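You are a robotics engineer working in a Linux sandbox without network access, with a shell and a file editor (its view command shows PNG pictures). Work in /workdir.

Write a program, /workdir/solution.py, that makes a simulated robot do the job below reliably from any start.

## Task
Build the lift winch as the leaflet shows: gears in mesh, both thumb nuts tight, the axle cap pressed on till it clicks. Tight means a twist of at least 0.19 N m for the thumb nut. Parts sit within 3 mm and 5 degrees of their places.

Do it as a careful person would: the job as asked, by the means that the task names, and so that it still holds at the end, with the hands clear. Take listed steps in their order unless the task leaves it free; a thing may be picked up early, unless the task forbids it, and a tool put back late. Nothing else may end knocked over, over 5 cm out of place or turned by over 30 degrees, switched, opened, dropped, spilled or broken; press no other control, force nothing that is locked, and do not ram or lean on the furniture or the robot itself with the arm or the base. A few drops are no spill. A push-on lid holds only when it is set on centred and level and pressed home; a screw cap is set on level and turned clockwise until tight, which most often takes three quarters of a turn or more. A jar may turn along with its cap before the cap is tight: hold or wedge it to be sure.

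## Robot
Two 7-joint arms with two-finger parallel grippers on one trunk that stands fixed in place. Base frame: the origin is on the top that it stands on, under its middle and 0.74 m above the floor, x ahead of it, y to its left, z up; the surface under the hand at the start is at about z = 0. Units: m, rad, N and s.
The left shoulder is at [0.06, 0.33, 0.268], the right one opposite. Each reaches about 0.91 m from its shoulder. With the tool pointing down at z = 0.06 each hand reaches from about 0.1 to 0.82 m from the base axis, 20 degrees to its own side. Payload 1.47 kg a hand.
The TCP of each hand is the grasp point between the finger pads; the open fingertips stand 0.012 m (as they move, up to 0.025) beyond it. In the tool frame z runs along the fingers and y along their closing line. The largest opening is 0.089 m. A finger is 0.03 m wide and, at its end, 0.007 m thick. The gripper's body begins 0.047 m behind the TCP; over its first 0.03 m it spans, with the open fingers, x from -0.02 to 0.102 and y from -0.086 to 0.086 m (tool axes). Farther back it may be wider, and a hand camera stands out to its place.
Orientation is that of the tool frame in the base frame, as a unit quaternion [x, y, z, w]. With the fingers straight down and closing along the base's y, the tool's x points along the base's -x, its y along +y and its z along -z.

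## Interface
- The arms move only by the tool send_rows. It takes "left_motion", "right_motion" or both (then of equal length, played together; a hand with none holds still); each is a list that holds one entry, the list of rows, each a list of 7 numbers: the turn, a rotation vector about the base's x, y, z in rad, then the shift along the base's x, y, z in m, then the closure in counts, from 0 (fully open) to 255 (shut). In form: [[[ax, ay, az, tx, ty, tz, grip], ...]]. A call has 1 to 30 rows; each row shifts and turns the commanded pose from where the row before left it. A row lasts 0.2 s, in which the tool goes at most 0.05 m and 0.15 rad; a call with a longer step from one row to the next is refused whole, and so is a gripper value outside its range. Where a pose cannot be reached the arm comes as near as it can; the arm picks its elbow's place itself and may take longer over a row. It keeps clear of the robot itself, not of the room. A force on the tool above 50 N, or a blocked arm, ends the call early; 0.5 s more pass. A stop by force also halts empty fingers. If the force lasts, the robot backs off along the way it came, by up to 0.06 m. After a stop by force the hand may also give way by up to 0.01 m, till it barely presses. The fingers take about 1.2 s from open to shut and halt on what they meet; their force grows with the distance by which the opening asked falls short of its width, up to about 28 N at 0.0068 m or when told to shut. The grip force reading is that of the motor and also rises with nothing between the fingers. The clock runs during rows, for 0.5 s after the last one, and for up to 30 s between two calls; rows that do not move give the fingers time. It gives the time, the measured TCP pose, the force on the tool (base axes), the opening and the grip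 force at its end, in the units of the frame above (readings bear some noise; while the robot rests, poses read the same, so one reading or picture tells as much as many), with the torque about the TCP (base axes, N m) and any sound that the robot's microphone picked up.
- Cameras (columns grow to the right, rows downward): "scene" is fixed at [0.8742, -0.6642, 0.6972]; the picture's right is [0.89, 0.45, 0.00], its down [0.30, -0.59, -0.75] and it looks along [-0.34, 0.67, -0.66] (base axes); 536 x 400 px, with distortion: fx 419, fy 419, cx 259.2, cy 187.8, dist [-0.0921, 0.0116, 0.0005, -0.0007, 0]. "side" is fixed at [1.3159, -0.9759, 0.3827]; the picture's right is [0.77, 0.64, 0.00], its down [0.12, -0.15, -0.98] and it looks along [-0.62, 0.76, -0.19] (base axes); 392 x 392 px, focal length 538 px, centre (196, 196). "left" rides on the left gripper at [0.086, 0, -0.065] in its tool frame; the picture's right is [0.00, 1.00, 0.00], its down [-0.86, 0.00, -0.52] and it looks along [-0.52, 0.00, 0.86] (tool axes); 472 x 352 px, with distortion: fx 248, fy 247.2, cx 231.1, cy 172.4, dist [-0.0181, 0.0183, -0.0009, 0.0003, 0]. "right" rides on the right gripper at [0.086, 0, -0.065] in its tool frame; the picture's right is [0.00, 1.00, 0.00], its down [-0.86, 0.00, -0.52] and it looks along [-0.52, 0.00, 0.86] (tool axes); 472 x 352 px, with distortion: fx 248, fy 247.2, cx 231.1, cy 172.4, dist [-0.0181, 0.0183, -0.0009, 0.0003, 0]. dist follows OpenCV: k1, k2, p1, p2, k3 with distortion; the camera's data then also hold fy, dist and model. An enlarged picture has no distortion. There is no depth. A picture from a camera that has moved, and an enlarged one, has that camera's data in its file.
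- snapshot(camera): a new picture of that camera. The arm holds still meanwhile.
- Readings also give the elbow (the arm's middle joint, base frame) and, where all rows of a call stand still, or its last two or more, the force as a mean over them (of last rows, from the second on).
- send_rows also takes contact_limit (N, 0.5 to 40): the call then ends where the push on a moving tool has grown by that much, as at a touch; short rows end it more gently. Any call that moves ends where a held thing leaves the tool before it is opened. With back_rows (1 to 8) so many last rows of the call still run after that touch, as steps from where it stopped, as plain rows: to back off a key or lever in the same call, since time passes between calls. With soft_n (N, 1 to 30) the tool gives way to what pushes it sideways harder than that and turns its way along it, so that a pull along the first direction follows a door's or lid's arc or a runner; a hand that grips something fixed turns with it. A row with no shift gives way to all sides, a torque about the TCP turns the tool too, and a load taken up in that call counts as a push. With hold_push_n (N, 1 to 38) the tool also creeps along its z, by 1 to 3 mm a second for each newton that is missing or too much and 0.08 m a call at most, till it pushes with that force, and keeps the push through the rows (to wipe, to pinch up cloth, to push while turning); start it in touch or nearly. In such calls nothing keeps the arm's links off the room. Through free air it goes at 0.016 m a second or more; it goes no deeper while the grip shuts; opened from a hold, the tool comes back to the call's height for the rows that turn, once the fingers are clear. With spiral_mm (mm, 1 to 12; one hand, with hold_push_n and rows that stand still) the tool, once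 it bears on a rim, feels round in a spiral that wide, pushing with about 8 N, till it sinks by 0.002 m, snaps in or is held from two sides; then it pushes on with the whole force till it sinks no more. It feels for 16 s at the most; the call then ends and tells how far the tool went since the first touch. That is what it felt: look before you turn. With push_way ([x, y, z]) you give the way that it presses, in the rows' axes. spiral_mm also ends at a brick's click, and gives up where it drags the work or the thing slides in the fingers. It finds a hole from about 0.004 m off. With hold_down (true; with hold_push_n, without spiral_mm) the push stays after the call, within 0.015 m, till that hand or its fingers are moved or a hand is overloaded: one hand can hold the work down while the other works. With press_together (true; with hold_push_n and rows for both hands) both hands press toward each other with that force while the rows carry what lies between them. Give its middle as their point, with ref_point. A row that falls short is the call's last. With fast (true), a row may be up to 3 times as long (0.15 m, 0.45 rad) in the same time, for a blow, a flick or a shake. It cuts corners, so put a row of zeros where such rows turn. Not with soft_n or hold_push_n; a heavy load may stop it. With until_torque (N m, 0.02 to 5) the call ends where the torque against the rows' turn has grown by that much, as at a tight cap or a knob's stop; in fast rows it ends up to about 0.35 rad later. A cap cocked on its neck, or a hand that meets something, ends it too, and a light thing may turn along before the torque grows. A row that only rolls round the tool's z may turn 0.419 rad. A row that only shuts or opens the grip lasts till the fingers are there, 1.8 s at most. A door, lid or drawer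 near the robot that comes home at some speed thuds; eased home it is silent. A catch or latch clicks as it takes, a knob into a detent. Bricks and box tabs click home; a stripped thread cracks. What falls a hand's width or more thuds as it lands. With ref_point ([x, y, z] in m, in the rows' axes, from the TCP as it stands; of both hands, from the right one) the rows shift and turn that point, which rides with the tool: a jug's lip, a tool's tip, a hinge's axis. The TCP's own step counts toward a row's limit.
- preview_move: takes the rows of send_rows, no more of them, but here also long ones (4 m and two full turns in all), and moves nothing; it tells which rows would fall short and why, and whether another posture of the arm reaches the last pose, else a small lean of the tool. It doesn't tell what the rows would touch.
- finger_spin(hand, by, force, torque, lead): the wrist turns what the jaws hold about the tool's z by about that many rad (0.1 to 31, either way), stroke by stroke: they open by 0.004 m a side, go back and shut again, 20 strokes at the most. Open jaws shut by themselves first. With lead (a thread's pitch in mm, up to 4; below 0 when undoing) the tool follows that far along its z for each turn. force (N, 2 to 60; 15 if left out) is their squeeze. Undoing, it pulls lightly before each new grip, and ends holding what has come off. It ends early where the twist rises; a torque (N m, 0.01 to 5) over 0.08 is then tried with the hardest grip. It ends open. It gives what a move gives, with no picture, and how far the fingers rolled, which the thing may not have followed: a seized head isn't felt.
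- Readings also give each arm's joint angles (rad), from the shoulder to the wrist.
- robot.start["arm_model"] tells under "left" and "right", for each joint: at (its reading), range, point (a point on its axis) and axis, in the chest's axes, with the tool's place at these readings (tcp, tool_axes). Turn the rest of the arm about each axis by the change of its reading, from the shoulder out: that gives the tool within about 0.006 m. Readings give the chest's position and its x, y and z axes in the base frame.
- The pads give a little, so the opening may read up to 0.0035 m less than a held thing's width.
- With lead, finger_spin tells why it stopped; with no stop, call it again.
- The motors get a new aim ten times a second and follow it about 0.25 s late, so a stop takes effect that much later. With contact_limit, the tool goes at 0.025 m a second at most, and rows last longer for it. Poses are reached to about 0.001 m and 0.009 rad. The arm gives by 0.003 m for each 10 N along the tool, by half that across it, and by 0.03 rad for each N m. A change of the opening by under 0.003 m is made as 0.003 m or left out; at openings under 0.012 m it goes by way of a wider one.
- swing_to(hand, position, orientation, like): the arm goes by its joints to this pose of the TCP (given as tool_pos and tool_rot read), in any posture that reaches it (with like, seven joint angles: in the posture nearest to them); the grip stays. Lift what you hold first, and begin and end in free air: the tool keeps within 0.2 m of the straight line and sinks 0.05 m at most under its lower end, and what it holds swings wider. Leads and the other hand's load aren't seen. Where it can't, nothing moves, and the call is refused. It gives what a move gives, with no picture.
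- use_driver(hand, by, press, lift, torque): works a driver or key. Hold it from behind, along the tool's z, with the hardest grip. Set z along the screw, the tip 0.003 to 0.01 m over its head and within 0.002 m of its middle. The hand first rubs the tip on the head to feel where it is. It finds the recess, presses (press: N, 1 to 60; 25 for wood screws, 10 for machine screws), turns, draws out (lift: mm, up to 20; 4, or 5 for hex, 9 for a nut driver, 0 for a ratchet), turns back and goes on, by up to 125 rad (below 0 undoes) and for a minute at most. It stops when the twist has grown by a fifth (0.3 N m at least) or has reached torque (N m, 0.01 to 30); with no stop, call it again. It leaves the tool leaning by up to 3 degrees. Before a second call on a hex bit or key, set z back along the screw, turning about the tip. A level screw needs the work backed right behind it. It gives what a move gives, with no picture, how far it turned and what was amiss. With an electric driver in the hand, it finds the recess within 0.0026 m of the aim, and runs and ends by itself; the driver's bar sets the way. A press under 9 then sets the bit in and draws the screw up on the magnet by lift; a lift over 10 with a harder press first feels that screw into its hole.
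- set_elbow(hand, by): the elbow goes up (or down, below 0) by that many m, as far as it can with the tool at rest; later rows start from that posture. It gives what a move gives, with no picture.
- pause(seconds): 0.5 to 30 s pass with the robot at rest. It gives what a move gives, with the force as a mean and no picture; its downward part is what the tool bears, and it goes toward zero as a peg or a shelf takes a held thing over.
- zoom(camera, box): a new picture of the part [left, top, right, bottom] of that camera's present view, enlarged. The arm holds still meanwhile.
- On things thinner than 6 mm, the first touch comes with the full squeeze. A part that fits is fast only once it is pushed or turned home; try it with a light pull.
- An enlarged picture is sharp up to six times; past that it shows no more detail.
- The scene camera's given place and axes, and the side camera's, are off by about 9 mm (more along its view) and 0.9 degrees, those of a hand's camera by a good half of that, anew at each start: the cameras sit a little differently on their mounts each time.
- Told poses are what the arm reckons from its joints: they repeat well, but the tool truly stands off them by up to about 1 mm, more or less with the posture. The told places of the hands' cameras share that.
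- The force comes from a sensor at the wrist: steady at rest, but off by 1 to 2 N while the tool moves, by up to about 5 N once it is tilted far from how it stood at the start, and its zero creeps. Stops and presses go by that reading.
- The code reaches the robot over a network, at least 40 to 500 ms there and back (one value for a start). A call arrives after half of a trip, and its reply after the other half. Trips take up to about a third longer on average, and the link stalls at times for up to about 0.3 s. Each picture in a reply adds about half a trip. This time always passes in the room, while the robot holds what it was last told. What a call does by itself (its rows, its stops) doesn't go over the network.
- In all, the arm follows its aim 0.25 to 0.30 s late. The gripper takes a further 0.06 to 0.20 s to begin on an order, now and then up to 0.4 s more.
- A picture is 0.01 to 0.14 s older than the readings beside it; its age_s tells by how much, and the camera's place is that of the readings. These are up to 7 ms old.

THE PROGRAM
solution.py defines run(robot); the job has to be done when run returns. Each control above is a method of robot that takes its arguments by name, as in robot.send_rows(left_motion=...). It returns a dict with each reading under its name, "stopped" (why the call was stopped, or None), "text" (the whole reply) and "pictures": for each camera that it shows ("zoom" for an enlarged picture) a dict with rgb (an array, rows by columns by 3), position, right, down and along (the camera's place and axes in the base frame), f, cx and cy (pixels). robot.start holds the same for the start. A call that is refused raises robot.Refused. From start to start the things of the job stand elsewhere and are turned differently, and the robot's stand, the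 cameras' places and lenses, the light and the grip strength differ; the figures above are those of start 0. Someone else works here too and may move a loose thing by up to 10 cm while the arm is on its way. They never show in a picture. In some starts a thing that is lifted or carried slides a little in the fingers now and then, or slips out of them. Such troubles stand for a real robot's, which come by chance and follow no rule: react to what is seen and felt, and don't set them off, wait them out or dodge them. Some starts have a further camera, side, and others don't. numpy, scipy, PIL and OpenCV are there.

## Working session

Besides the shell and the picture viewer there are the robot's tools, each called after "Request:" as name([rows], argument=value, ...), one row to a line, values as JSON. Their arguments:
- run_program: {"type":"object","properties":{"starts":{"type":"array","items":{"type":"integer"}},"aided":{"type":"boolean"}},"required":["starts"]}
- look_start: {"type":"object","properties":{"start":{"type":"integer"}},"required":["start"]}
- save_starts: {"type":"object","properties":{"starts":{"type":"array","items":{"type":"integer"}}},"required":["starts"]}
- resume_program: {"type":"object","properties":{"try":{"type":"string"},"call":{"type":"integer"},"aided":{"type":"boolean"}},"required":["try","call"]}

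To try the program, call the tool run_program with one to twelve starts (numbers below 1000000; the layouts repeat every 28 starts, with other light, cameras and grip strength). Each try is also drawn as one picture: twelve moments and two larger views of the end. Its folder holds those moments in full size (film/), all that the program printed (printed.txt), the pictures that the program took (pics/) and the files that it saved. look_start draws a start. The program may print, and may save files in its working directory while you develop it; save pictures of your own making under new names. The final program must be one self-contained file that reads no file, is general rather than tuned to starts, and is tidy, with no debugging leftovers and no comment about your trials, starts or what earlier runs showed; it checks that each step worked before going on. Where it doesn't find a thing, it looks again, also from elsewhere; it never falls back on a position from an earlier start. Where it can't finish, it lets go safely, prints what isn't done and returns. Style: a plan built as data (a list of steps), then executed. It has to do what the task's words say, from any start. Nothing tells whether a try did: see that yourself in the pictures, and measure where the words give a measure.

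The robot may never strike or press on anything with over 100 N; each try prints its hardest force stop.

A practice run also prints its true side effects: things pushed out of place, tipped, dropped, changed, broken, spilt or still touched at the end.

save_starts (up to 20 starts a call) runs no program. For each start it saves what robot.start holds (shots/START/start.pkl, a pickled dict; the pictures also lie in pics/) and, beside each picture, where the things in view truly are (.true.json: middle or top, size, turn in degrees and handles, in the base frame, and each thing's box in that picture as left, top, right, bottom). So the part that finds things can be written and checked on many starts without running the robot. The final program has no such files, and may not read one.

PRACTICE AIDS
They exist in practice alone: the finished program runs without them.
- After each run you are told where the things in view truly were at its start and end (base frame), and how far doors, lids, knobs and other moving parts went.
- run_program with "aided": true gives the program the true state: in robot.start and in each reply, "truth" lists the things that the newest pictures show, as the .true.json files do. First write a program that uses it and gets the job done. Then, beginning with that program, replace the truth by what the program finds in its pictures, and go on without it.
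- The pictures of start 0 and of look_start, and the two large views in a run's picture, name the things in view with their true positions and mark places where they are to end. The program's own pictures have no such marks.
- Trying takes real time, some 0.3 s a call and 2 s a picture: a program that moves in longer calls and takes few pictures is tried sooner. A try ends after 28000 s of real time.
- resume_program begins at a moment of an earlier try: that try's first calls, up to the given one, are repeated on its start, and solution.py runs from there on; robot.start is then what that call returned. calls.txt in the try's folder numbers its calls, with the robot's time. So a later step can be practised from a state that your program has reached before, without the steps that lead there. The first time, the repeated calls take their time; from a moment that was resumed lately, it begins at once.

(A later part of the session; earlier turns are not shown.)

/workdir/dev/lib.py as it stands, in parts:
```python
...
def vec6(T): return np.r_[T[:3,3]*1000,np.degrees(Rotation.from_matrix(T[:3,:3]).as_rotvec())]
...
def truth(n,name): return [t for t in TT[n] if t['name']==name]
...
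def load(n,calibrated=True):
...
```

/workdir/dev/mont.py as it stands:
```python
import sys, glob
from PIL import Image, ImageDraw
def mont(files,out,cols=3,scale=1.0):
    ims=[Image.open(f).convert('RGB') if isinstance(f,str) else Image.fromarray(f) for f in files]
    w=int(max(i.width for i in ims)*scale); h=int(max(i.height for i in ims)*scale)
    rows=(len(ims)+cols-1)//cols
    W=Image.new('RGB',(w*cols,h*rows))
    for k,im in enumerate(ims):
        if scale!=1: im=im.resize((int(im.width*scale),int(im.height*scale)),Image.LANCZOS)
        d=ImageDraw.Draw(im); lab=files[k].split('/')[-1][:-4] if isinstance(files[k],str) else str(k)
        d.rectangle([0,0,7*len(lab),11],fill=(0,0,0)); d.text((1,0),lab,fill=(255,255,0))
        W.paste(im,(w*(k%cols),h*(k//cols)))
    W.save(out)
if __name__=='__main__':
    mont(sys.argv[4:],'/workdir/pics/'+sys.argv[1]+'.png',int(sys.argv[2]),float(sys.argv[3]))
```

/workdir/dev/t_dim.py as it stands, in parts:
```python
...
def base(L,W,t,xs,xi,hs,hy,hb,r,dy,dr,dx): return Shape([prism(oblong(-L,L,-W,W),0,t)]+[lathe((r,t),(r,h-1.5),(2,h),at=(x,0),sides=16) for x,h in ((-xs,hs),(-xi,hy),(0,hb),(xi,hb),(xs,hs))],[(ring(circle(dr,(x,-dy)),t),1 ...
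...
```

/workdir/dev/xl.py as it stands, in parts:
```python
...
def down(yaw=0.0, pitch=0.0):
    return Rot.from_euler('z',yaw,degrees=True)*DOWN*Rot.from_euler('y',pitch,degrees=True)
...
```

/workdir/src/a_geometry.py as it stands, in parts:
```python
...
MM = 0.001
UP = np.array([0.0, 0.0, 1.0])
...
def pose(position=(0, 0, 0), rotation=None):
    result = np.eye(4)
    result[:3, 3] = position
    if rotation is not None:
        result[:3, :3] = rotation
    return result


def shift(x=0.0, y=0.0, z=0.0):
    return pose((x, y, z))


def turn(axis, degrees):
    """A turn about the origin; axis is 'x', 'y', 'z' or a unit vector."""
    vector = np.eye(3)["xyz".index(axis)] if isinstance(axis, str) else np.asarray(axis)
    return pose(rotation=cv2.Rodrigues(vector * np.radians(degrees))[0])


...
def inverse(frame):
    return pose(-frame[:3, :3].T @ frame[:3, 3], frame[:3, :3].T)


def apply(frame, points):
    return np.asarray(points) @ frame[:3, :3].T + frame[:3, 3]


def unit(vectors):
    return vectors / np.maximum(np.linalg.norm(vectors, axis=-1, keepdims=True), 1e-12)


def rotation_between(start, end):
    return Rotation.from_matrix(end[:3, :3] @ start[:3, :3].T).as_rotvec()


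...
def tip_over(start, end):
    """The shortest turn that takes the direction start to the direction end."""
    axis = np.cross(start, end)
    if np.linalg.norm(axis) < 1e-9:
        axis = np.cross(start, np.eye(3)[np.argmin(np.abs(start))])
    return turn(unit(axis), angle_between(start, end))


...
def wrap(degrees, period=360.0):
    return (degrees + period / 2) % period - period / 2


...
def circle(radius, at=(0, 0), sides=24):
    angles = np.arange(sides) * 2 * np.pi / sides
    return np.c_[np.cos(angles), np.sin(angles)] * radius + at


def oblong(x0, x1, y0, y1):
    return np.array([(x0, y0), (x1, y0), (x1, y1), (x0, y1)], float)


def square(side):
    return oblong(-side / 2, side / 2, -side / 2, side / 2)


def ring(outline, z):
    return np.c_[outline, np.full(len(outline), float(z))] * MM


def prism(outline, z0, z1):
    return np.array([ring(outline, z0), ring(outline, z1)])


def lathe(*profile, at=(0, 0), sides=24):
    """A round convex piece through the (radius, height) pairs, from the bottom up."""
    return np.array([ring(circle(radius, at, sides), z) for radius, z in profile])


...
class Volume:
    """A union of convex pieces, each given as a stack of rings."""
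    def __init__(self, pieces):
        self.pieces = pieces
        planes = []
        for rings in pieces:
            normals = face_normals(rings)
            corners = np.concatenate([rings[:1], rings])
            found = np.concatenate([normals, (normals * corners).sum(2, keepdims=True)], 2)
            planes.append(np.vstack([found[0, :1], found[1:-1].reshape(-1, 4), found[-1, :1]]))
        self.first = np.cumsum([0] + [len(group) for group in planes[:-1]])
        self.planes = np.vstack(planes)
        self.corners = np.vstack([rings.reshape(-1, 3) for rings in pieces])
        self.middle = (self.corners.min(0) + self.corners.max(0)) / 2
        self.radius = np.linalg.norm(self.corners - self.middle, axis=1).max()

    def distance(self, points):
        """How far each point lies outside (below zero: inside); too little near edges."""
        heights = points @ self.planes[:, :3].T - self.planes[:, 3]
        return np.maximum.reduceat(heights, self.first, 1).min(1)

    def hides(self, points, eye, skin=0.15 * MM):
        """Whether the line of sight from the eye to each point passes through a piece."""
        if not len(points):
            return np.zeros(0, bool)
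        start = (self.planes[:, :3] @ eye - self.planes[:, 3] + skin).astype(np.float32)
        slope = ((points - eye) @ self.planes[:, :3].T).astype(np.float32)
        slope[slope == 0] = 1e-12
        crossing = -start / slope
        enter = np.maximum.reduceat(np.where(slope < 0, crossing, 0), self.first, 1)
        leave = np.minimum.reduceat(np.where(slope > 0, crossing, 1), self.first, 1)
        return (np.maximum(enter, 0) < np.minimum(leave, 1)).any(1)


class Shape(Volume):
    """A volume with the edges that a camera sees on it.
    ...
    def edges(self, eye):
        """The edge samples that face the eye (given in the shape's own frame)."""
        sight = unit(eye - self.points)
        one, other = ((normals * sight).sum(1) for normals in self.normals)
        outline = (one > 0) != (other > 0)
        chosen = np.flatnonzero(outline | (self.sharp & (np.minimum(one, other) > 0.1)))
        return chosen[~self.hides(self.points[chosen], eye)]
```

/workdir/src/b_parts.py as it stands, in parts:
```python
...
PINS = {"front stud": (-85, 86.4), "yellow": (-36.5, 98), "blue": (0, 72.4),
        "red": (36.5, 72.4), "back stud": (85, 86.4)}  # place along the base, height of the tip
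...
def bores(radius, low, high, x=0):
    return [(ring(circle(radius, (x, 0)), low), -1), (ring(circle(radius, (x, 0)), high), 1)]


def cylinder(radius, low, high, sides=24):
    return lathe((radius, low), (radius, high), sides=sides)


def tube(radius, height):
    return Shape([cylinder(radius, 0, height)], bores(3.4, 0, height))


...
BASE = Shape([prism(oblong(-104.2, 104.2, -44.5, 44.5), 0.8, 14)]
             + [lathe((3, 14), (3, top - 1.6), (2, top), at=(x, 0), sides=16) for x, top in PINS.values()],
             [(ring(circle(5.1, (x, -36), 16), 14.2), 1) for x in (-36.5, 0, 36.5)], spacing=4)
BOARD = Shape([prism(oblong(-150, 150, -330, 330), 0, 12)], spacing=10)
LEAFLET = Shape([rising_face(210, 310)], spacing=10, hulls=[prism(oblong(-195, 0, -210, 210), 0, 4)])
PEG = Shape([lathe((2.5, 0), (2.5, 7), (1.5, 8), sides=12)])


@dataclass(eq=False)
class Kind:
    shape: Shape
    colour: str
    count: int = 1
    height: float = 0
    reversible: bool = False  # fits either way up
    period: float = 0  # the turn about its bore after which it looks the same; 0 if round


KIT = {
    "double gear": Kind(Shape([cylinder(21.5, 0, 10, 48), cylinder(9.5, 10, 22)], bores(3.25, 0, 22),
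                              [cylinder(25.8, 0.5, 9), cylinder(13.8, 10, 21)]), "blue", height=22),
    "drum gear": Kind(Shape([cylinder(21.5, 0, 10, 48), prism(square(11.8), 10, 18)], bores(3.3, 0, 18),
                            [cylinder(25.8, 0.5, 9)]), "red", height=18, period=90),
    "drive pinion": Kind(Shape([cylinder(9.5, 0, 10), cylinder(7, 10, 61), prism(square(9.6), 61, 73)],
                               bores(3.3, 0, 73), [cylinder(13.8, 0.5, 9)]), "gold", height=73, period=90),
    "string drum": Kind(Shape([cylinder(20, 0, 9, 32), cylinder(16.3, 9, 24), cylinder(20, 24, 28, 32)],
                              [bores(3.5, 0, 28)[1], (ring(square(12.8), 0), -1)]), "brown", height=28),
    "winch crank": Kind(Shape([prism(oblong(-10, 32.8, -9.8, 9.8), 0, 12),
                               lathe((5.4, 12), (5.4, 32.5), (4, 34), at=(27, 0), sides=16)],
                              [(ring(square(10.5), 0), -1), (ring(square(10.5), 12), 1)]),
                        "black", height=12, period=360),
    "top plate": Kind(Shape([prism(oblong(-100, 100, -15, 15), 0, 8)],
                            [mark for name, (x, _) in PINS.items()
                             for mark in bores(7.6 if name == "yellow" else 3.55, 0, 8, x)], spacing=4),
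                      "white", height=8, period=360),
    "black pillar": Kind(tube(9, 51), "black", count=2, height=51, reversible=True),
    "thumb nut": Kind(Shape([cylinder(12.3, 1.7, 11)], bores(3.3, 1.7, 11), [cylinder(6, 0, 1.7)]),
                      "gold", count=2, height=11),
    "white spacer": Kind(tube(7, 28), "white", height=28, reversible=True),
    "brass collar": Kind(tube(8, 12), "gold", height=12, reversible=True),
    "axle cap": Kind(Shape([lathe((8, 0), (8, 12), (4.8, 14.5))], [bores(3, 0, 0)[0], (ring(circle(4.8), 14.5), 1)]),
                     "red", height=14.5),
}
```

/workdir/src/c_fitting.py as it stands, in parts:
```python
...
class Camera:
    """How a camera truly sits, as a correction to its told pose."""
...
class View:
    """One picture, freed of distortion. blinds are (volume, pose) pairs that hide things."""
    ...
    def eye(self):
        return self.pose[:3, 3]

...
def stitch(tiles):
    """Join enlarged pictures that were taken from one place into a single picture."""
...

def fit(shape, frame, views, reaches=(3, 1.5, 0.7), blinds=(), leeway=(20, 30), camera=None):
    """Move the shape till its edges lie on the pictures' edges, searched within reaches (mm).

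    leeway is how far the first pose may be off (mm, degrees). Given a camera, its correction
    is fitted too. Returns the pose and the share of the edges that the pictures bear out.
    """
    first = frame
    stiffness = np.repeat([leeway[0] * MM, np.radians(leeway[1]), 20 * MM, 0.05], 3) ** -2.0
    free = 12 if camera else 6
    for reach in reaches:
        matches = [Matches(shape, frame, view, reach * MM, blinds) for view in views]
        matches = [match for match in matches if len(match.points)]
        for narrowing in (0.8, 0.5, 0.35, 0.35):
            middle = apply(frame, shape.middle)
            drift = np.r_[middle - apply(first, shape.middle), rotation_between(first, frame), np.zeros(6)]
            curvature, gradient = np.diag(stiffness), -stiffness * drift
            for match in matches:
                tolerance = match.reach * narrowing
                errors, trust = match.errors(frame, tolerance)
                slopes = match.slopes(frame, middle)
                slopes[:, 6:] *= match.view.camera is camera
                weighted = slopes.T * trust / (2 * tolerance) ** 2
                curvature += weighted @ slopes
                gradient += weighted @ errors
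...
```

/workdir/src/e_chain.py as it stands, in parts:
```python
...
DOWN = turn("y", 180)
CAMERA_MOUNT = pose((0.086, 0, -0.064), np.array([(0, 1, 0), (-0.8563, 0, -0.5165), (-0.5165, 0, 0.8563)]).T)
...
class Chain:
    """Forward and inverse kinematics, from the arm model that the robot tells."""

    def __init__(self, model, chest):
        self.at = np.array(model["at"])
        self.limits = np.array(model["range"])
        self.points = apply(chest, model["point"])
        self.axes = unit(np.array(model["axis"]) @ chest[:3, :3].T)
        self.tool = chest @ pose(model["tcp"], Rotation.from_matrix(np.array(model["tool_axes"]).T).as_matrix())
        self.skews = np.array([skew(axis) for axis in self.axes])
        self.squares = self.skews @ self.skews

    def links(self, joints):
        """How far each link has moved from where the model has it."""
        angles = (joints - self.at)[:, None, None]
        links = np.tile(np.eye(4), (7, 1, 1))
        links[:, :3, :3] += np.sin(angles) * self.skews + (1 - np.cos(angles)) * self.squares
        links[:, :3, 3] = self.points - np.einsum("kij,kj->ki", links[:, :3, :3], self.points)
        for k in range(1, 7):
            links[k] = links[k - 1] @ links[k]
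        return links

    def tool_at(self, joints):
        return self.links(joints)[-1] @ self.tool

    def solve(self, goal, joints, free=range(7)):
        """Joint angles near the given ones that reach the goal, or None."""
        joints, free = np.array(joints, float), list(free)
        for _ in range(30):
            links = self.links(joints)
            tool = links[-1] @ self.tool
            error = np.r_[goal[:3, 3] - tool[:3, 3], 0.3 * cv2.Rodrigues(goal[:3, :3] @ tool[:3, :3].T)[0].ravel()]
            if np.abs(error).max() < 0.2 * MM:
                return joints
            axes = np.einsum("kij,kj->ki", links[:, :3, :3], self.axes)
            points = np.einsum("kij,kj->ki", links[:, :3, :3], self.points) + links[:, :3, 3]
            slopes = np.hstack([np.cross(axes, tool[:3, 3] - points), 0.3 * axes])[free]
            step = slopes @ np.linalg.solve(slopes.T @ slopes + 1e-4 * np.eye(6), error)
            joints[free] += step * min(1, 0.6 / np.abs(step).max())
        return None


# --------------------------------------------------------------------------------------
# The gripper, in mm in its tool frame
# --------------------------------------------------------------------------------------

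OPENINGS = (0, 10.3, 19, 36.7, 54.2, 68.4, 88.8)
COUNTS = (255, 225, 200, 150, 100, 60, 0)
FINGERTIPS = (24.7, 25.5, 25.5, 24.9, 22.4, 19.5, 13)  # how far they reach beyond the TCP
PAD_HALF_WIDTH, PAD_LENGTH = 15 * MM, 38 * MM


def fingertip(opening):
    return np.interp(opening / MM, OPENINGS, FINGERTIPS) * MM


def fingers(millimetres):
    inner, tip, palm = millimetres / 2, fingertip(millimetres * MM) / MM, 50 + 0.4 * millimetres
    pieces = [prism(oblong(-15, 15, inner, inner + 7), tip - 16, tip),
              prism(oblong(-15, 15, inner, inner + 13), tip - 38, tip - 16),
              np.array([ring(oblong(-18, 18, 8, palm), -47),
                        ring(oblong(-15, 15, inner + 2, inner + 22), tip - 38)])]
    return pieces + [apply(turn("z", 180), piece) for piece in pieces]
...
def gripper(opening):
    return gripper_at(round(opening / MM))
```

View /workdir/pics/m.png

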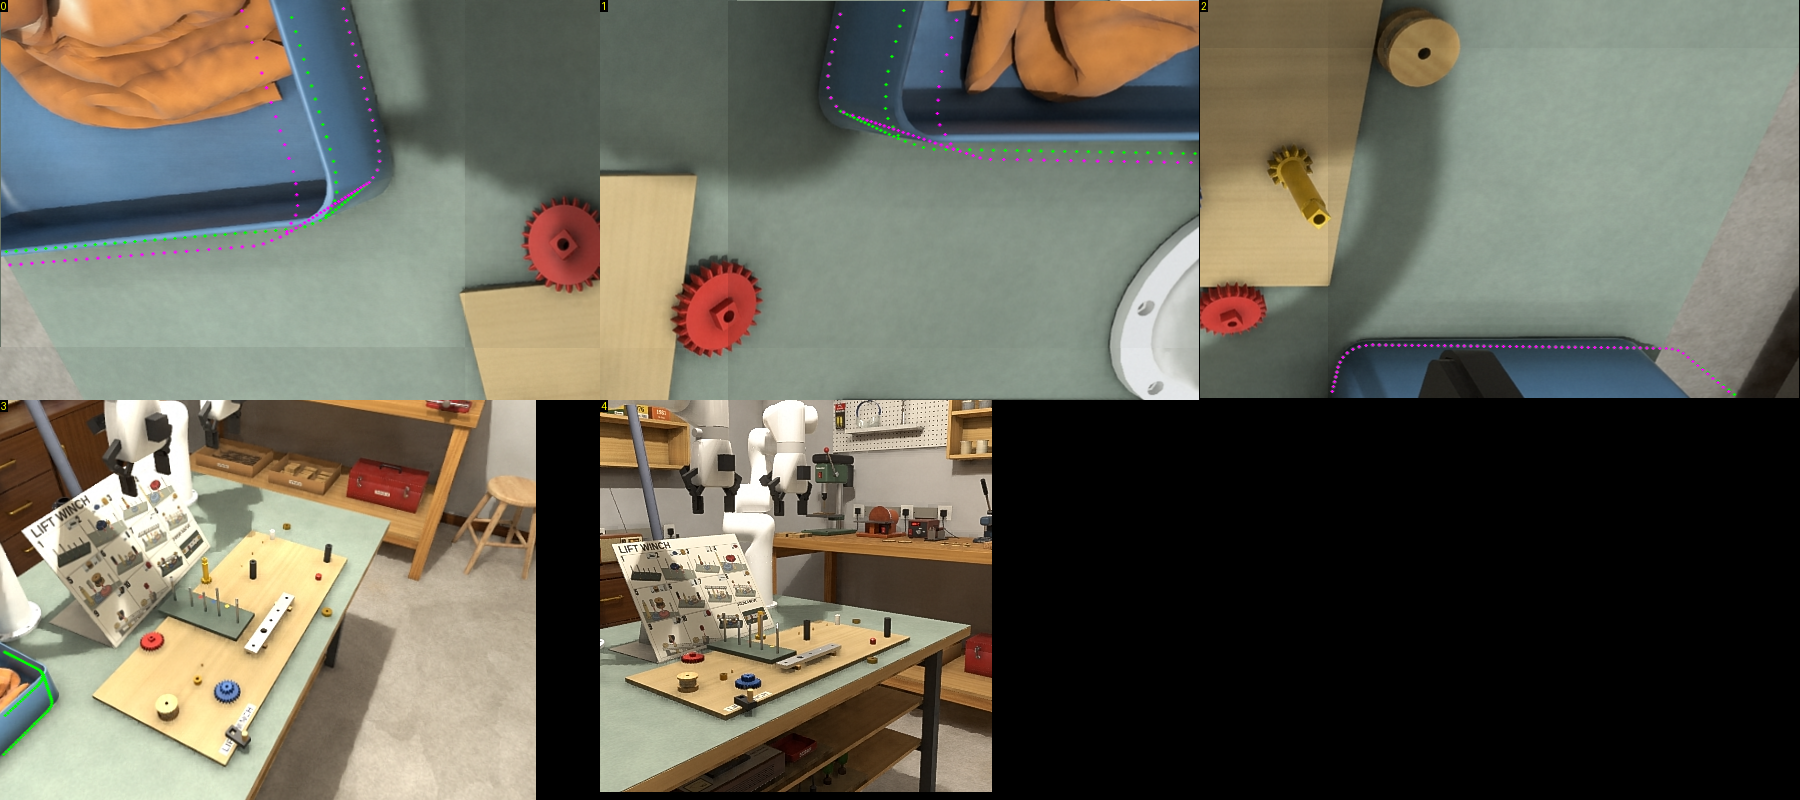

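```bash
cd /workdir; python - <<'E'
s=open('src/a_geometry.py').read()
old=s[s.index("    def distance(self, points):"):s.index("    def hides(")]
new='''    @functools.cached_property
    def skin(self):
        """Points along all edges."""
        points = []
        for rings in self.pieces:
            for starts, ends in ((rings, np.roll(rings, -1, 1)), (rings[:-1], rings[1:])):
                for start, end in zip(starts.reshape(-1, 3), ends.reshape(-1, 3)):
                    count = min(int(np.linalg.norm(end - start) / (4 * MM)) + 1, 40)
                    points.append(np.linspace(start, end, count, endpoint=False))
        return np.vstack(points)

    def distance(self, points):
        """How far each point lies outside (below zero: inside); too little near edges."""
        heights = points @ self.planes[:, :3].T - self.planes[:, 3]
        return np.maximum.reduceat(heights, self.first, 1).min(1)

    def gap(self, other, frame, enough=25 * MM):
        """The distance to another volume that stands at frame, but no more than enough."""
        if np.linalg.norm(apply(frame, other.middle) - self.middle) > self.radius + other.radius + enough:
            return enough
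        for volume, points in ((self, apply(frame, other.skin)), (other, apply(inverse(frame), self.skin))):
            near = ((points > volume.low - enough) & (points < volume.high + enough)).all(1)
            if near.any():
                enough = min(enough, volume.distance(points[near]).min())
        return enough

'''
s=s.replace(old,new)
s=s.replace('''        self.middle = (self.corners.min(0) + self.corners.max(0)) / 2
''','''        self.low, self.high = self.corners.min(0), self.corners.max(0)
        self.middle = (self.low + self.high) / 2
''')
open('src/a_geometry.py','w').write(s)

s=open('src/b_parts.py').read()
s=s[:s.index("@dataclass(eq=False)\nclass Kind")]
s=s.replace('''PEG = Shape''','''BIN = Shape([prism(oblong(-300, 0, -260, 0), 0, 88)], spacing=10)
PEG = Shape''')
s+='''@dataclass(eq=False)
class Kind:
    shape: Shape
    colour: str
    height: float  # of its bore
    bands: tuple  # where the pads can take it: (width, from height, to height)
    count: int = 1
    reversible: bool = False  # fits either way up
    period: float = 0  # the turn about its bore after which it looks the same; 0 if round
    flats: tuple = ()  # if it is taken by two flat sides: the places along x to take it at


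KIT = {
    "double gear": Kind(
        Shape([cylinder(21.5, 0, 10, 48), cylinder(9.5, 10, 22)], bores(3.25, 0, 22),
              [cylinder(25.8, 0.5, 9), cylinder(13.8, 10, 21)]),
        "blue", 22, ((27.6, 12, 20), (51.6, 1, 9))),
    "drum gear": Kind(
        Shape([cylinder(21.5, 0, 10, 48), prism(square(11.8), 10, 18)], bores(3.3, 0, 18),
              [cylinder(25.8, 0.5, 9)]),
        "red", 18, ((51.6, 1, 9),), period=90),
    "drive pinion": Kind(
        Shape([cylinder(9.5, 0, 10), cylinder(7, 10, 61), prism(square(9.6), 61, 73)], bores(3.3, 0, 73),
              [cylinder(13.8, 0.5, 9)]),
        "gold", 73, ((14, 12, 61),), period=90),
    "string drum": Kind(
        Shape([cylinder(20, 0, 9, 32), cylinder(16.3, 9, 24), cylinder(20, 24, 28, 32)],
              [bores(3.5, 0, 28)[1], (ring(square(12.8), 0), -1)]),
        "brown", 28, ((40, 0, 28),)),
    "winch crank": Kind(
        Shape([prism(oblong(-10, 32.8, -9.8, 9.8), 0, 12),
               lathe((5.4, 12), (5.4, 32.5), (4, 34), at=(27, 0), sides=16)],
              [(ring(square(10.5), 0), -1), (ring(square(10.5), 12), 1)]),
        "black", 12, ((19.6, 0, 12),), period=360, flats=(4, 12, 20)),
    "top plate": Kind(
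        Shape([prism(oblong(-100, 100, -15, 15), 0, 8)],
              [mark for name, (x, _) in PINS.items()
               for mark in bores(7.6 if name == "yellow" else 3.55, 0, 8, x)], spacing=4),
        "white", 8, ((30, 0, 8),), period=360, flats=(0,)),
    "black pillar": Kind(tube(9, 51), "black", 51, ((18, 0, 51),), count=2, reversible=True),
    "thumb nut": Kind(
        Shape([cylinder(12.3, 1.7, 11)], bores(3.3, 1.7, 11), [cylinder(6, 0, 1.7)]),
        "gold", 11, ((24.6, 1.7, 11),), count=2),
    "white spacer": Kind(tube(7, 28), "white", 28, ((14, 0, 28),), reversible=True),
    "brass collar": Kind(tube(8, 12), "gold", 12, ((16, 0, 12),), reversible=True),
    "axle cap": Kind(
        Shape([lathe((8, 0), (8, 12), (4.8, 14.5))], [bores(3, 0, 0)[0], (ring(circle(4.8), 14.5), 1)]),
        "red", 14.5, ((16, 0, 12),)),
}
'''
open('src/b_parts.py','w').write(s)

s=open('src/c_fitting.py').read()
old=s[s.index("def fit(shape"):s.index("    free = 12 if camera")]
new='''def fit(shape, frame, views, reaches=(3, 1.5, 0.7), blinds=(), leeway=(20, 30), axes=np.eye(3), camera=None):
    """Move the shape till its edges lie on the pictures' edges, searched within reaches (mm).

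    leeway is how far the first pose may be off, in mm and degrees, as a whole or along and
    about the axes. Given a camera, its correction is fitted too. Returns the pose and the
    share of the edges that the pictures bear out.
    """
    first = frame
    stiffness = np.diag(np.repeat([1, 1, 20 * MM, 0.05], 3) ** -2.0)
    for block, spread in ((slice(0, 3), np.multiply(leeway[0], MM)), (slice(3, 6), np.radians(leeway[1]))):
        stiffness[block, block] = axes * spread ** -2.0 @ axes.T
'''
s=s.replace(old,new).replace("curvature, gradient = np.diag(stiffness), -stiffness * drift","curvature, gradient = stiffness.copy(), -stiffness @ drift")
open('src/c_fitting.py','w').write(s)

s=open('src/e_chain.py').read()
s=s.replace('''    def __init__(self, model, chest):
        self.at''','''    def __init__(self, model, chest, side):
        self.side = side  # 1 for the left arm, -1 for the right one
        self.at''')
s=s.replace('''        self.squares = self.skews @ self.skews
''','''        self.squares = self.skews @ self.skews
        self.owners, self.centres, self.radii = map(np.array, zip(*self.casing()))

    def casing(self):
        """Balls that cover the links: the link, the centre and the radius of each."""
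        _, shoulder, upper, elbow, wrist, _, flange = self.points
        rising, inward = unit(upper - shoulder), -self.side * self.axes[1]
        fore = self.axes[4] * np.sign(self.axes[4] @ (wrist - elbow))
        yield 0, shoulder, 0.055
        for along, aside in ((0, 0.085), (0.06, 0.085), (0.12, 0.075), (0.15, 0.02), (0.21, 0)):
            yield 1, shoulder + rising * along + inward * aside, 0.05
        for aside in (-0.05, 0, 0.05):
            yield 2, elbow + self.axes[3] * aside, 0.048
        for back in (0.25, 0.19, 0.12, 0.06, 0):
            yield 4, wrist - fore * back, 0.047
        yield 4, wrist - self.side * self.axes[5] * 0.04, 0.042
        for back in (0.185, 0.25):
            yield 5, apply(self.tool, (0, 0, -back)), 0.048

    def balls(self, joints):
        links = self.links(joints)[self.owners]
        return np.einsum("kij,kj->ki", links[:, :3, :3], self.centres) + links[:, :3, 3]
''')
s=s.replace('''        return None
''','''        return None

    def spare(self, joints):
        """How far the joint nearest to its limit is from it."""
        return min((joints - self.limits[:, 0]).min(), (self.limits[:, 1] - joints).min())

    def postures(self, goal, spare=0.1):
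        """Joint angles that reach the goal, with the elbow up and swivelled to either side."""
        wrist = apply(goal, (0, 0, -0.25)) - self.points[0]
        bearing = -self.side * np.arctan2(wrist[1], wrist[0])
        for swivel in (0, -0.45, -0.9, 0.45, 0.9):
            seed = np.array([bearing - swivel, 0.2, swivel, 1.7, 0, 1.24, 0])
            tool = self.tool_at(seed)
            roll = inverse(tool) @ tip_over(goal[:3, 2], tool[:3, 2]) @ goal
            seed[6] = np.arctan2(roll[1, 0], roll[0, 0]) * np.sign(self.axes[6] @ self.tool[:3, 2])
            joints = self.solve(goal, seed, (0, 1, 3, 4, 5, 6))
            if joints is None and swivel == 0:
                return
            if joints is not None:
                joints[[4, 6]] = wrap(joints[[4, 6]], 2 * np.pi)
                if self.spare(joints) > spare:
                    yield joints
''',1)
open('src/e_chain.py','w').write(s)
E
cat > src/f_world.py <<'E'


# --------------------------------------------------------------------------------------
# What is known of the things on the table
# --------------------------------------------------------------------------------------

class Trouble(Exception):
    """Something did not go as meant."""


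@dataclass(eq=False)
class Thing:
    name: str
    shape: Shape
    margin: float = 1.2 * MM  # the least distance to keep from it
    kind: Kind = None
    frame: np.ndarray = None  # None while it is held or not found
    seat: np.ndarray = None  # its pose on the base, once it is fitted

    @property
    def middle(self):
        return apply(self.frame, self.shape.middle)


class World:
    def __init__(self):
        self.base = Thing("winch base", BASE)
        self.board = Thing("project board", BOARD)
        self.leaflet = Thing("leaflet", LEAFLET, 6 * MM)
        self.bin = Thing("bin", BIN, 8 * MM)
        self.parts = [Thing(name, kind.shape, kind=kind) for name, kind in KIT.items() for _ in range(kind.count)]
        self.pegs = []

    def things(self, without=()):
        everything = [self.board, self.base, *self.parts, *self.pegs, self.leaflet, self.bin]
        return [thing for thing in everything if thing.frame is not None and thing not in without]

    def fitted(self):
        return [part for part in self.parts if part.seat is not None]

    def place_base(self, frame):
        self.base.frame = frame
        for part in self.fitted():
            part.frame = frame @ part.seat

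    def blinds(self, without=()):
        return [(thing.shape.bulk, thing.frame) for thing in self.things(without)]

    def room(self, shape, frame, without=(), enough=25 * MM):
        """How much room the shape has at this pose, beyond the margins; no more than enough."""
        room = min(enough, apply(frame, shape.bulk.corners)[:, 2].min() - self.board.margin)
        for thing in self.things(without):
            if room < 0:
                break
            gap = thing.shape.bulk.gap(shape.bulk, inverse(thing.frame) @ frame, room + thing.margin)
            room = gap - thing.margin
        return room

    def room_for_balls(self, centres, radii):
        room = (centres[:, 2] - radii).min()
        for thing in self.things():
            near = np.linalg.norm(centres - thing.middle, axis=1) < thing.shape.bulk.radius + 0.12
            if near.any():
                gaps = thing.shape.bulk.distance(apply(inverse(thing.frame), centres[near])) - radii[near]
                room = min(room, gaps.min() - thing.margin)
        return room
E
cat > src/g_arm.py <<'E'


# --------------------------------------------------------------------------------------
# Moving an arm
# --------------------------------------------------------------------------------------

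TRAVEL_HEIGHT = 0.13  # over the tallest pin
HAND_BALLS = np.array([(0, 0, -0.01), (0, 0, -0.09), (0.08, 0, -0.07)]), np.array([0.055, 0.085, 0.04])


class Arm:
    def __init__(self, robot, readings, world, hand):
        self.robot, self.readings, self.world, self.hand = robot, readings, world, hand
        self.side = 1 if hand == "left" else -1
        chest = pose(readings["chest position"], np.array(readings["chest axes"]).T)
        self.chain = Chain(readings["arm_model"][hand], chest, self.side)
        self.camera = Camera()
        self.lens = readings["pictures"][hand]
        self.mount = inverse(self.tool) @ View(self.lens, self.camera).told
        self.aim = self.tool  # the pose last commanded
        self.counts = 0
        self.part, self.hold = None, None  # what it holds, and that part's pose in the tool frame
        self.other = None

    @property
    def tool(self):
        rotation = Rotation.from_quat(self.readings[f"{self.hand}_tool_rot"])
        return pose(self.readings[f"{self.hand}_tool_pos"], rotation.as_matrix())

    @property
    def joints(self):
        return np.array(self.readings[f"{self.hand}_joint angles"])

    @property
    def opening(self):
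        return self.readings[f"{self.hand}_gripper_width"]

    @property
    def force(self):
        return np.array(self.readings[f"{self.hand}_ft_force"])

    def call(self, control, **arguments):
        reply = getattr(self.robot, control)(**arguments)
        self.readings.update(reply)
        return reply

    def balls(self, joints):
        centres = np.vstack([self.chain.balls(joints), apply(self.chain.tool_at(joints), HAND_BALLS[0])])
        return centres, np.r_[self.chain.radii, HAND_BALLS[1]]

    def link_room(self, joints):
        """The room between the links and the things, and between the two arms."""
        (centres, radii), (others, other_radii) = self.balls(joints), self.other.balls(self.other.joints)
        between = np.linalg.norm(centres[:, None] - others, axis=2) - radii[:, None] - other_radii
        links = slice(len(self.chain.radii))
        return min(between.min() - 20 * MM, self.world.room_for_balls(centres[links], radii[links]))

    def hand_room(self, tool):
        room = self.world.room(gripper(self.opening), tool)
        return self.world.room(self.part.shape, tool @ self.hold, enough=room) if self.part else room

    def postures(self, goal, then=None):
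        """(cost, joints) for the goal, best first; then is a pose to go on to in a line."""
        found = []
        for joints in self.chain.postures(goal):
            path = [joints] if then is None else [joints, self.chain.solve(then, joints)]
            if path[-1] is None or self.chain.spare(path[-1]) < 0.08:
                continue
            room = min(self.link_room(each) for each in path)
            spare = min(self.chain.spare(each) for each in path)
            stretch = min(each[3] for each in path)
            if room > 0:
                cost = 2 * max(0, 1 - room / 0.04) + 3 * max(0, 0.5 - spare) + 2 * max(0, 1 - stretch)
                found.append((cost + 0.2 * abs(joints[2]), joints))
        return sorted(found, key=lambda entry: entry[0])

    def swing_is_clear(self, start, end):
        """Whether the hand and the links stay clear; near the ends as clear as they are there."""
        ends = [self.hand_room(self.chain.tool_at(joints)) for joints in (start, end)]
        count = int(np.abs(end - start)[:6].max() / 0.04 + abs(end - start)[6] / 0.2) + 2
        needed = min(0, self.link_room(start) - 2 * MM)
        return all(self.link_room(joints) > needed
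                   and self.hand_room(self.chain.tool_at(joints)) > min(*ends, 15 * MM) - 2 * MM
                   for joints in np.linspace(start, end, count + 1)[1:-1])

    def routes(self, end):
        yield [end]
        for height in (0.06, 0.15):
            first, last = (self.chain.solve(shift(z=height) @ self.chain.tool_at(joints), joints)
                           for joints in (self.joints, end))
            for route in ([last, end], [first, end], [first, last, end]):
                if all(joints is not None and self.chain.spare(joints) > 0.05 for joints in route):
                    yield route
        for _, middle in self.postures(self.level_pose((0.45, self.side * 0.25, 0.35), 160)):
            yield [middle, end]

    def level_pose(self, position, yaw):
        """The tool pointing down, turned by yaw the way that this arm's wrist can turn."""
        return pose(position) @ turn("z", self.side * yaw) @ DOWN

    def travel(self, goal, then=None):
        """Swing through free air to the goal."""
        for _, end in self.postures(goal, then):
            for route in self.routes(end):
                if all(self.swing_is_clear(*leg) for leg in zip([self.joints] + route, route)):
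                    for joints in route[:-1]:
                        self.swing(self.chain.tool_at(joints), joints)
                    return self.swing(goal, end)
        raise Trouble(f"the {self.hand} arm finds no clear way")

    def swing(self, goal, joints):
        try:
            reply = self.call("swing_to", hand=self.hand, position=goal[:3, 3].tolist(), like=joints.tolist(),
                              orientation=Rotation.from_matrix(goal[:3, :3]).as_quat().tolist())
        except self.robot.Refused as refusal:
            raise Trouble(f"the {self.hand} arm cannot swing there ({refusal})")
        self.aim = self.tool if reply["stopped"] else goal
        self.check(reply["stopped"])

    def check(self, stopped):
        if stopped:
            raise Trouble(f"the {self.hand} arm was stopped: {stopped}")

    def follow(self, poses, **options):
        """Pass through the poses, one a row. Returns why the arm was stopped, if it was."""
        rows = [[*rotation_between(start, end).tolist(), *(end - start)[:3, 3].tolist(), self.counts]
                for start, end in zip([self.aim] + poses, poses)]
        for first in range(0, len(rows), 30):
            motion = {f"{self.hand}_motion": [rows[first:first + 30]]}
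            stopped = self.call("send_rows", **motion, **options)["stopped"]
            if stopped:
                self.aim = self.tool
                return stopped
        self.aim = self.tool if "hold_push_n" in options or "soft_n" in options else poses[-1]
        return None

    def glide(self, goal, step=25 * MM, **options):
        """Go to the goal in a straight line."""
        way, spin = (goal - self.aim)[:3, 3], rotation_between(self.aim, goal)
        count = int(max(np.linalg.norm(way) / step, np.linalg.norm(spin) / 0.12)) + 1
        poses = [pose(self.aim[:3, 3] + way * share, cv2.Rodrigues(spin * share)[0] @ self.aim[:3, :3])
                 for share in np.arange(1, count + 1) / count]
        return self.follow(poses, **options)

    def glide_true(self, goal, **options):
        """Glide so that the measured pose, not the commanded one, ends at the goal."""
        lag = pose((self.aim - self.tool)[:3, 3])
        return self.glide(lag @ pose(goal[:3, 3], self.aim[:3, :3] @ self.tool[:3, :3].T @ goal[:3, :3]), **options)

    def twist(self, axis, degrees, step=5, **options):
        """Turn the tool about the z of the frame axis."""
        count = int(abs(degrees) / step) + 1
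        return self.follow([axis @ turn("z", degrees * share) @ inverse(axis) @ self.aim
                            for share in np.arange(1, count + 1) / count], **options)

    def set_fingers(self, opening):
        self.counts = round(float(np.interp(opening / MM, OPENINGS, COUNTS)))
        self.follow([self.aim])

    def raised(self, tool, part=None, hold=None, way=UP):
        """The pose from which the hand, and a part in it, can travel."""
        lowest = apply(tool, gripper(0).corners)[:, 2].min()
        if part:
            lowest = min(lowest, apply(tool @ hold, part.shape.corners)[:, 2].min())
        return pose(way * max(0, TRAVEL_HEIGHT - lowest) / way[2]) @ tool

    def rise(self, way=UP):
        goal = self.raised(self.aim, self.part, self.hold, way)
        if np.linalg.norm(goal - self.aim) > MM:
            self.check(self.glide(goal))

    def park(self):
        goal = self.level_pose((0.36, self.side * 0.53, 0.3), 120)
        if np.linalg.norm((goal - self.tool)[:3, 3]) > 0.02:
            self.travel(goal)

    def facing(self, target, yaw, lean, distance):
        """The tool pose whose camera looks at the target, lean degrees from straight down."""
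        camera = pose(target) @ turn("z", yaw) @ DOWN @ turn("y", -lean) @ turn("z", 90) @ shift(z=-distance)
        return camera @ inverse(self.mount @ self.camera.correction)

    def blinds(self):
        return [(Volume(fingers(self.opening / MM)), self.tool)]

    def zoom(self, box):
        return self.call("zoom", camera=self.hand, box=[int(edge) for edge in box])["pictures"]["zoom"]

    def look(self, target, span):
        """An enlarged picture that is span high at the target."""
        local = apply(inverse(self.tool @ self.mount @ self.camera.correction), target)
        size = np.array(self.lens["rgb"].shape[1::-1])
        scale = self.lens["f"] / max(local[2], 0.03)
        half = size / 2 * np.clip(span * scale / size[1], 1 / 6, 1)
        centre = np.clip(local[:2] * scale + (self.lens["cx"], self.lens["cy"]), half, size - half)
        return View(self.zoom([*(centre - half), *(centre + half)]), self.camera, self.blinds())

    def panorama(self):
        """The view above the fingers, enlarged three times."""
        width, height = np.array(self.lens["rgb"].shape[1::-1]) // 3
        tiles = [self.zoom([column * width, row * height, (column + 1) * width + 1, (row + 1) * height + 1])
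                 for row in range(2) for column in range(3)]
        return View(stitch(tiles), self.camera, self.blinds())
E
cd dev; python - <<'E'
from lib import *
import time
s=pickle.load(open('/workdir/shots/0/start.pkl','rb'))
w=World(); A=[Arm(None,s,w,h) for h in('left','right')]; A[0].other,A[1].other=A[1],A[0]
t=truth(0,'winch leaflet')[0]; w.leaflet.frame=pose((*t['centre'][:2],0))@turn('z',t['yaw']-90)@shift(x=.0965)
for a in A:
    print(vec6(a.mount),vec6(CAMERA_MOUNT), a.link_room(a.joints))
    old=pose((.5,0,0))@turn('z',30)@DOWN@turn('y',31.1-20)@pose(rotation=CAMERA_MOUNT[:3,:3])@shift(z=-.2)@inverse(CAMERA_MOUNT)
    print(vec6(old),vec6(a.facing((.5,0,0),30,20,.2)))
    for p,y in (((0.36,a.side*.53,.3),120),((.3,a.side*.53,.3),120),((.45,-.07,.06),180),((.69,a.side*.0,.03),180),((.3,a.side*.3,.03),180)):
        t0=time.time(); P=list(a.chain.postures(a.level_pose(p,y))); print(p,time.time()-t0)
        for q in P: print('   ',q,round(w.room_for_balls(a.chain.balls(q),a.chain.radii),3),round(a.link_room(q),3))
E
```

```text
[ 86.7     -0.4    -65.     -24.4232 -24.3207  87.5622] [ 86.       0.     -64.     -24.3694 -24.3694  87.5839] 0.08792484295093536
[ 503.1828    1.8376  108.5823   43.7989 -163.4596    4.2559] [ 503.4605    2.3203  107.4596   43.7563 -163.4826    4.343 ]
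(0.36, 0.53, 0.3) 0.003392457962036133
    [-0.5878 -0.4018  0.      2.2276  0.0001  1.3158 -1.6352] 0.076 0.076
    [-0.0372 -0.4545 -0.45    2.2229 -0.1975  1.3375 -1.4479] 0.213 0.213
    [ 0.6777 -0.7971 -0.9     2.1848 -0.5951  1.5317 -1.0652] 0.213 0.213
    [-1.1384 -0.4544  0.45    2.2228  0.1976  1.3375 -1.8225] 0.213 0.213
    [-1.8533 -0.7969  0.9     2.1847  0.5951  1.5315 -2.2051] 0.213 0.181
(0.3, 0.53, 0.3) 0.0075397491455078125
    [-0.6944 -0.5728  0.      2.3544  0.0001  1.3599 -1.7418] 0.213 0.213
    [-0.0928 -0.6518 -0.45    2.3445 -0.2707  1.4052 -1.4611] 0.064 0.064
    [-1.2961 -0.6517  0.45    2.3444  0.2708  1.4052 -2.0225] 0.213 0.213
(0.45, -0.07, 0.06) 0.002410411834716797
    [0.798  0.5075 0.     1.8632 0.0001 0.7708 0.7978] 0.169 -0.01
    [ 1.2016  0.5566 -0.45    1.8543  0.3248  0.8033  0.5828] 0.16 -0.025
    [ 1.5648  0.7428 -0.9     1.8216  0.716   0.9396  0.3423] 0.104 -0.041
    [ 0.3944  0.5568  0.45    1.8541 -0.3247  0.8034  1.0128] 0.175 -0.006
    [ 0.0313  0.7431  0.9     1.8212 -0.716   0.9399  1.2533] 0.186 -0.006
(0.69, 0.0, 0.03) 0.003416299819946289
    [0.4825 1.1544 0.     0.8153 0.     1.1717 0.4823] 0.028 0.028
    [ 0.6679  1.1997 -0.45    0.7972  0.447   1.2164  0.3295] 0.019 0.019
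    [ 0.805   1.3164 -0.9     0.7644  0.8946  1.3337  0.2133] 0.012 0.012
    [ 0.2972  1.1999  0.45    0.7968 -0.4469  1.2166  0.6351] 0.04 0.04
    [ 0.1603  1.3167  0.9     0.7636 -0.8946  1.3341  0.7512] 0.051 0.051
(0.3, 0.3, 0.03) 0.0030863285064697266
    [ 0.124  -0.3021  0.      3.0502  0.0002  0.3934  0.1237] 0.088 0.088
    [ 0.4596 -0.3214 -0.45    3.0406 -0.3478  0.4147  0.3501] 0.167 0.167
    [ 0.8052 -0.4039 -0.9     3.0117 -0.7054  0.4946  0.5893] 0.167 0.167
    [-0.2117 -0.3214  0.45    3.0405  0.3481  0.4146 -0.1027] 0.065 0.065
    [-0.5572 -0.4038  0.9     3.0116  0.7056  0.4945 -0.3419] 0.06 0.06
[ 85.9     -0.1    -64.     -24.4205 -24.3356  87.561 ] [ 86.       0.     -64.     -24.3694 -24.3694  87.5839] 0.0051257561499124926
[ 503.1828    1.8376  108.5823   43.7989 -163.4596    4.2559] [ 503.079     1.7742  108.5853   43.7564 -163.4721    4.3302]
(0.36, -0.53, 0.3) 0.0026023387908935547
    [-0.5887 -0.4031  0.      2.2285  0.0001  1.3161 -1.6355] -0.024 -0.024
    [-0.0376 -0.4559 -0.45    2.2238 -0.1981  1.3381 -1.4474] 0.004 0.004
    [ 0.6798 -0.8013 -0.9     2.1852 -0.5979  1.5345 -1.0621] 0.005 0.005
    [-1.1397 -0.456   0.45    2.2239  0.1983  1.3381 -1.8236] -0.04 -0.04
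    [-1.8571 -0.8017  0.9     2.1854  0.5983  1.5346 -2.209 ] -0.015 -0.015
(0.3, -0.53, 0.3) 0.006884098052978516
    [-0.6955 -0.5741  0.      2.3552  0.0001  1.3604 -1.7423] -0.028 -0.028
    [-0.0932 -0.6533 -0.45    2.3451 -0.2713  1.406  -1.4607] 0.0 0.0
    [-1.2978 -0.6534  0.45    2.3453  0.2715  1.406  -2.0239] -0.04 -0.04
(0.45, -0.07, 0.06) 0.002492189407348633
    [0.588  0.2647 0.     2.2433 0.0001 0.6335 0.5884] 0.005 0.005
    [ 1.0383  0.2943 -0.45    2.2394  0.2119  0.6463  0.4352] 0.005 0.005
    [ 1.4775  0.4266 -0.9     2.2193  0.5169  0.7153  0.2187] 0.005 0.005
    [ 0.1382  0.2947  0.45    2.2391 -0.2112  0.6465  0.7412] 0.005 0.005
    [-0.3014  0.4263  0.9     2.2195 -0.5165  0.7152  0.958 ] -0.012 -0.012
(0.69, -0.0, 0.03) 0.0033729076385498047
    [0.4824 1.1533 0.     0.8172 0.0001 1.1708 0.4828] 0.004 0.004
    [ 0.6682  1.1988 -0.45    0.799   0.447   1.2157  0.3297] -0.009 -0.009
    [ 0.8057  1.3159 -0.9     0.766   0.8947  1.3332  0.2132] -0.017 -0.017
    [ 0.2964  1.1987  0.45    0.7992 -0.4468  1.2156  0.6358] -0.011 -0.011
    [ 0.1588  1.3157  0.9     0.7663 -0.8943  1.3332  0.7524] -0.021 -0.021
(0.3, -0.3, 0.03) 0.0035009384155273438
    [ 0.1245 -0.3034  0.      3.0509 -0.0001  0.3941  0.125 ] 0.005 0.005
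    [ 0.4598 -0.3227 -0.45    3.0411 -0.349   0.4155  0.352 ] 0.005 0.005
    [ 0.8052 -0.4055 -0.9     3.0121 -0.707   0.4959  0.5917] 0.005 0.005
    [-0.2108 -0.3228  0.45    3.0412  0.349   0.4154 -0.1022] -0.007 -0.007
    [-0.5561 -0.4057  0.9     3.0123  0.7073  0.4959 -0.3419] -0.023 -0.023
```

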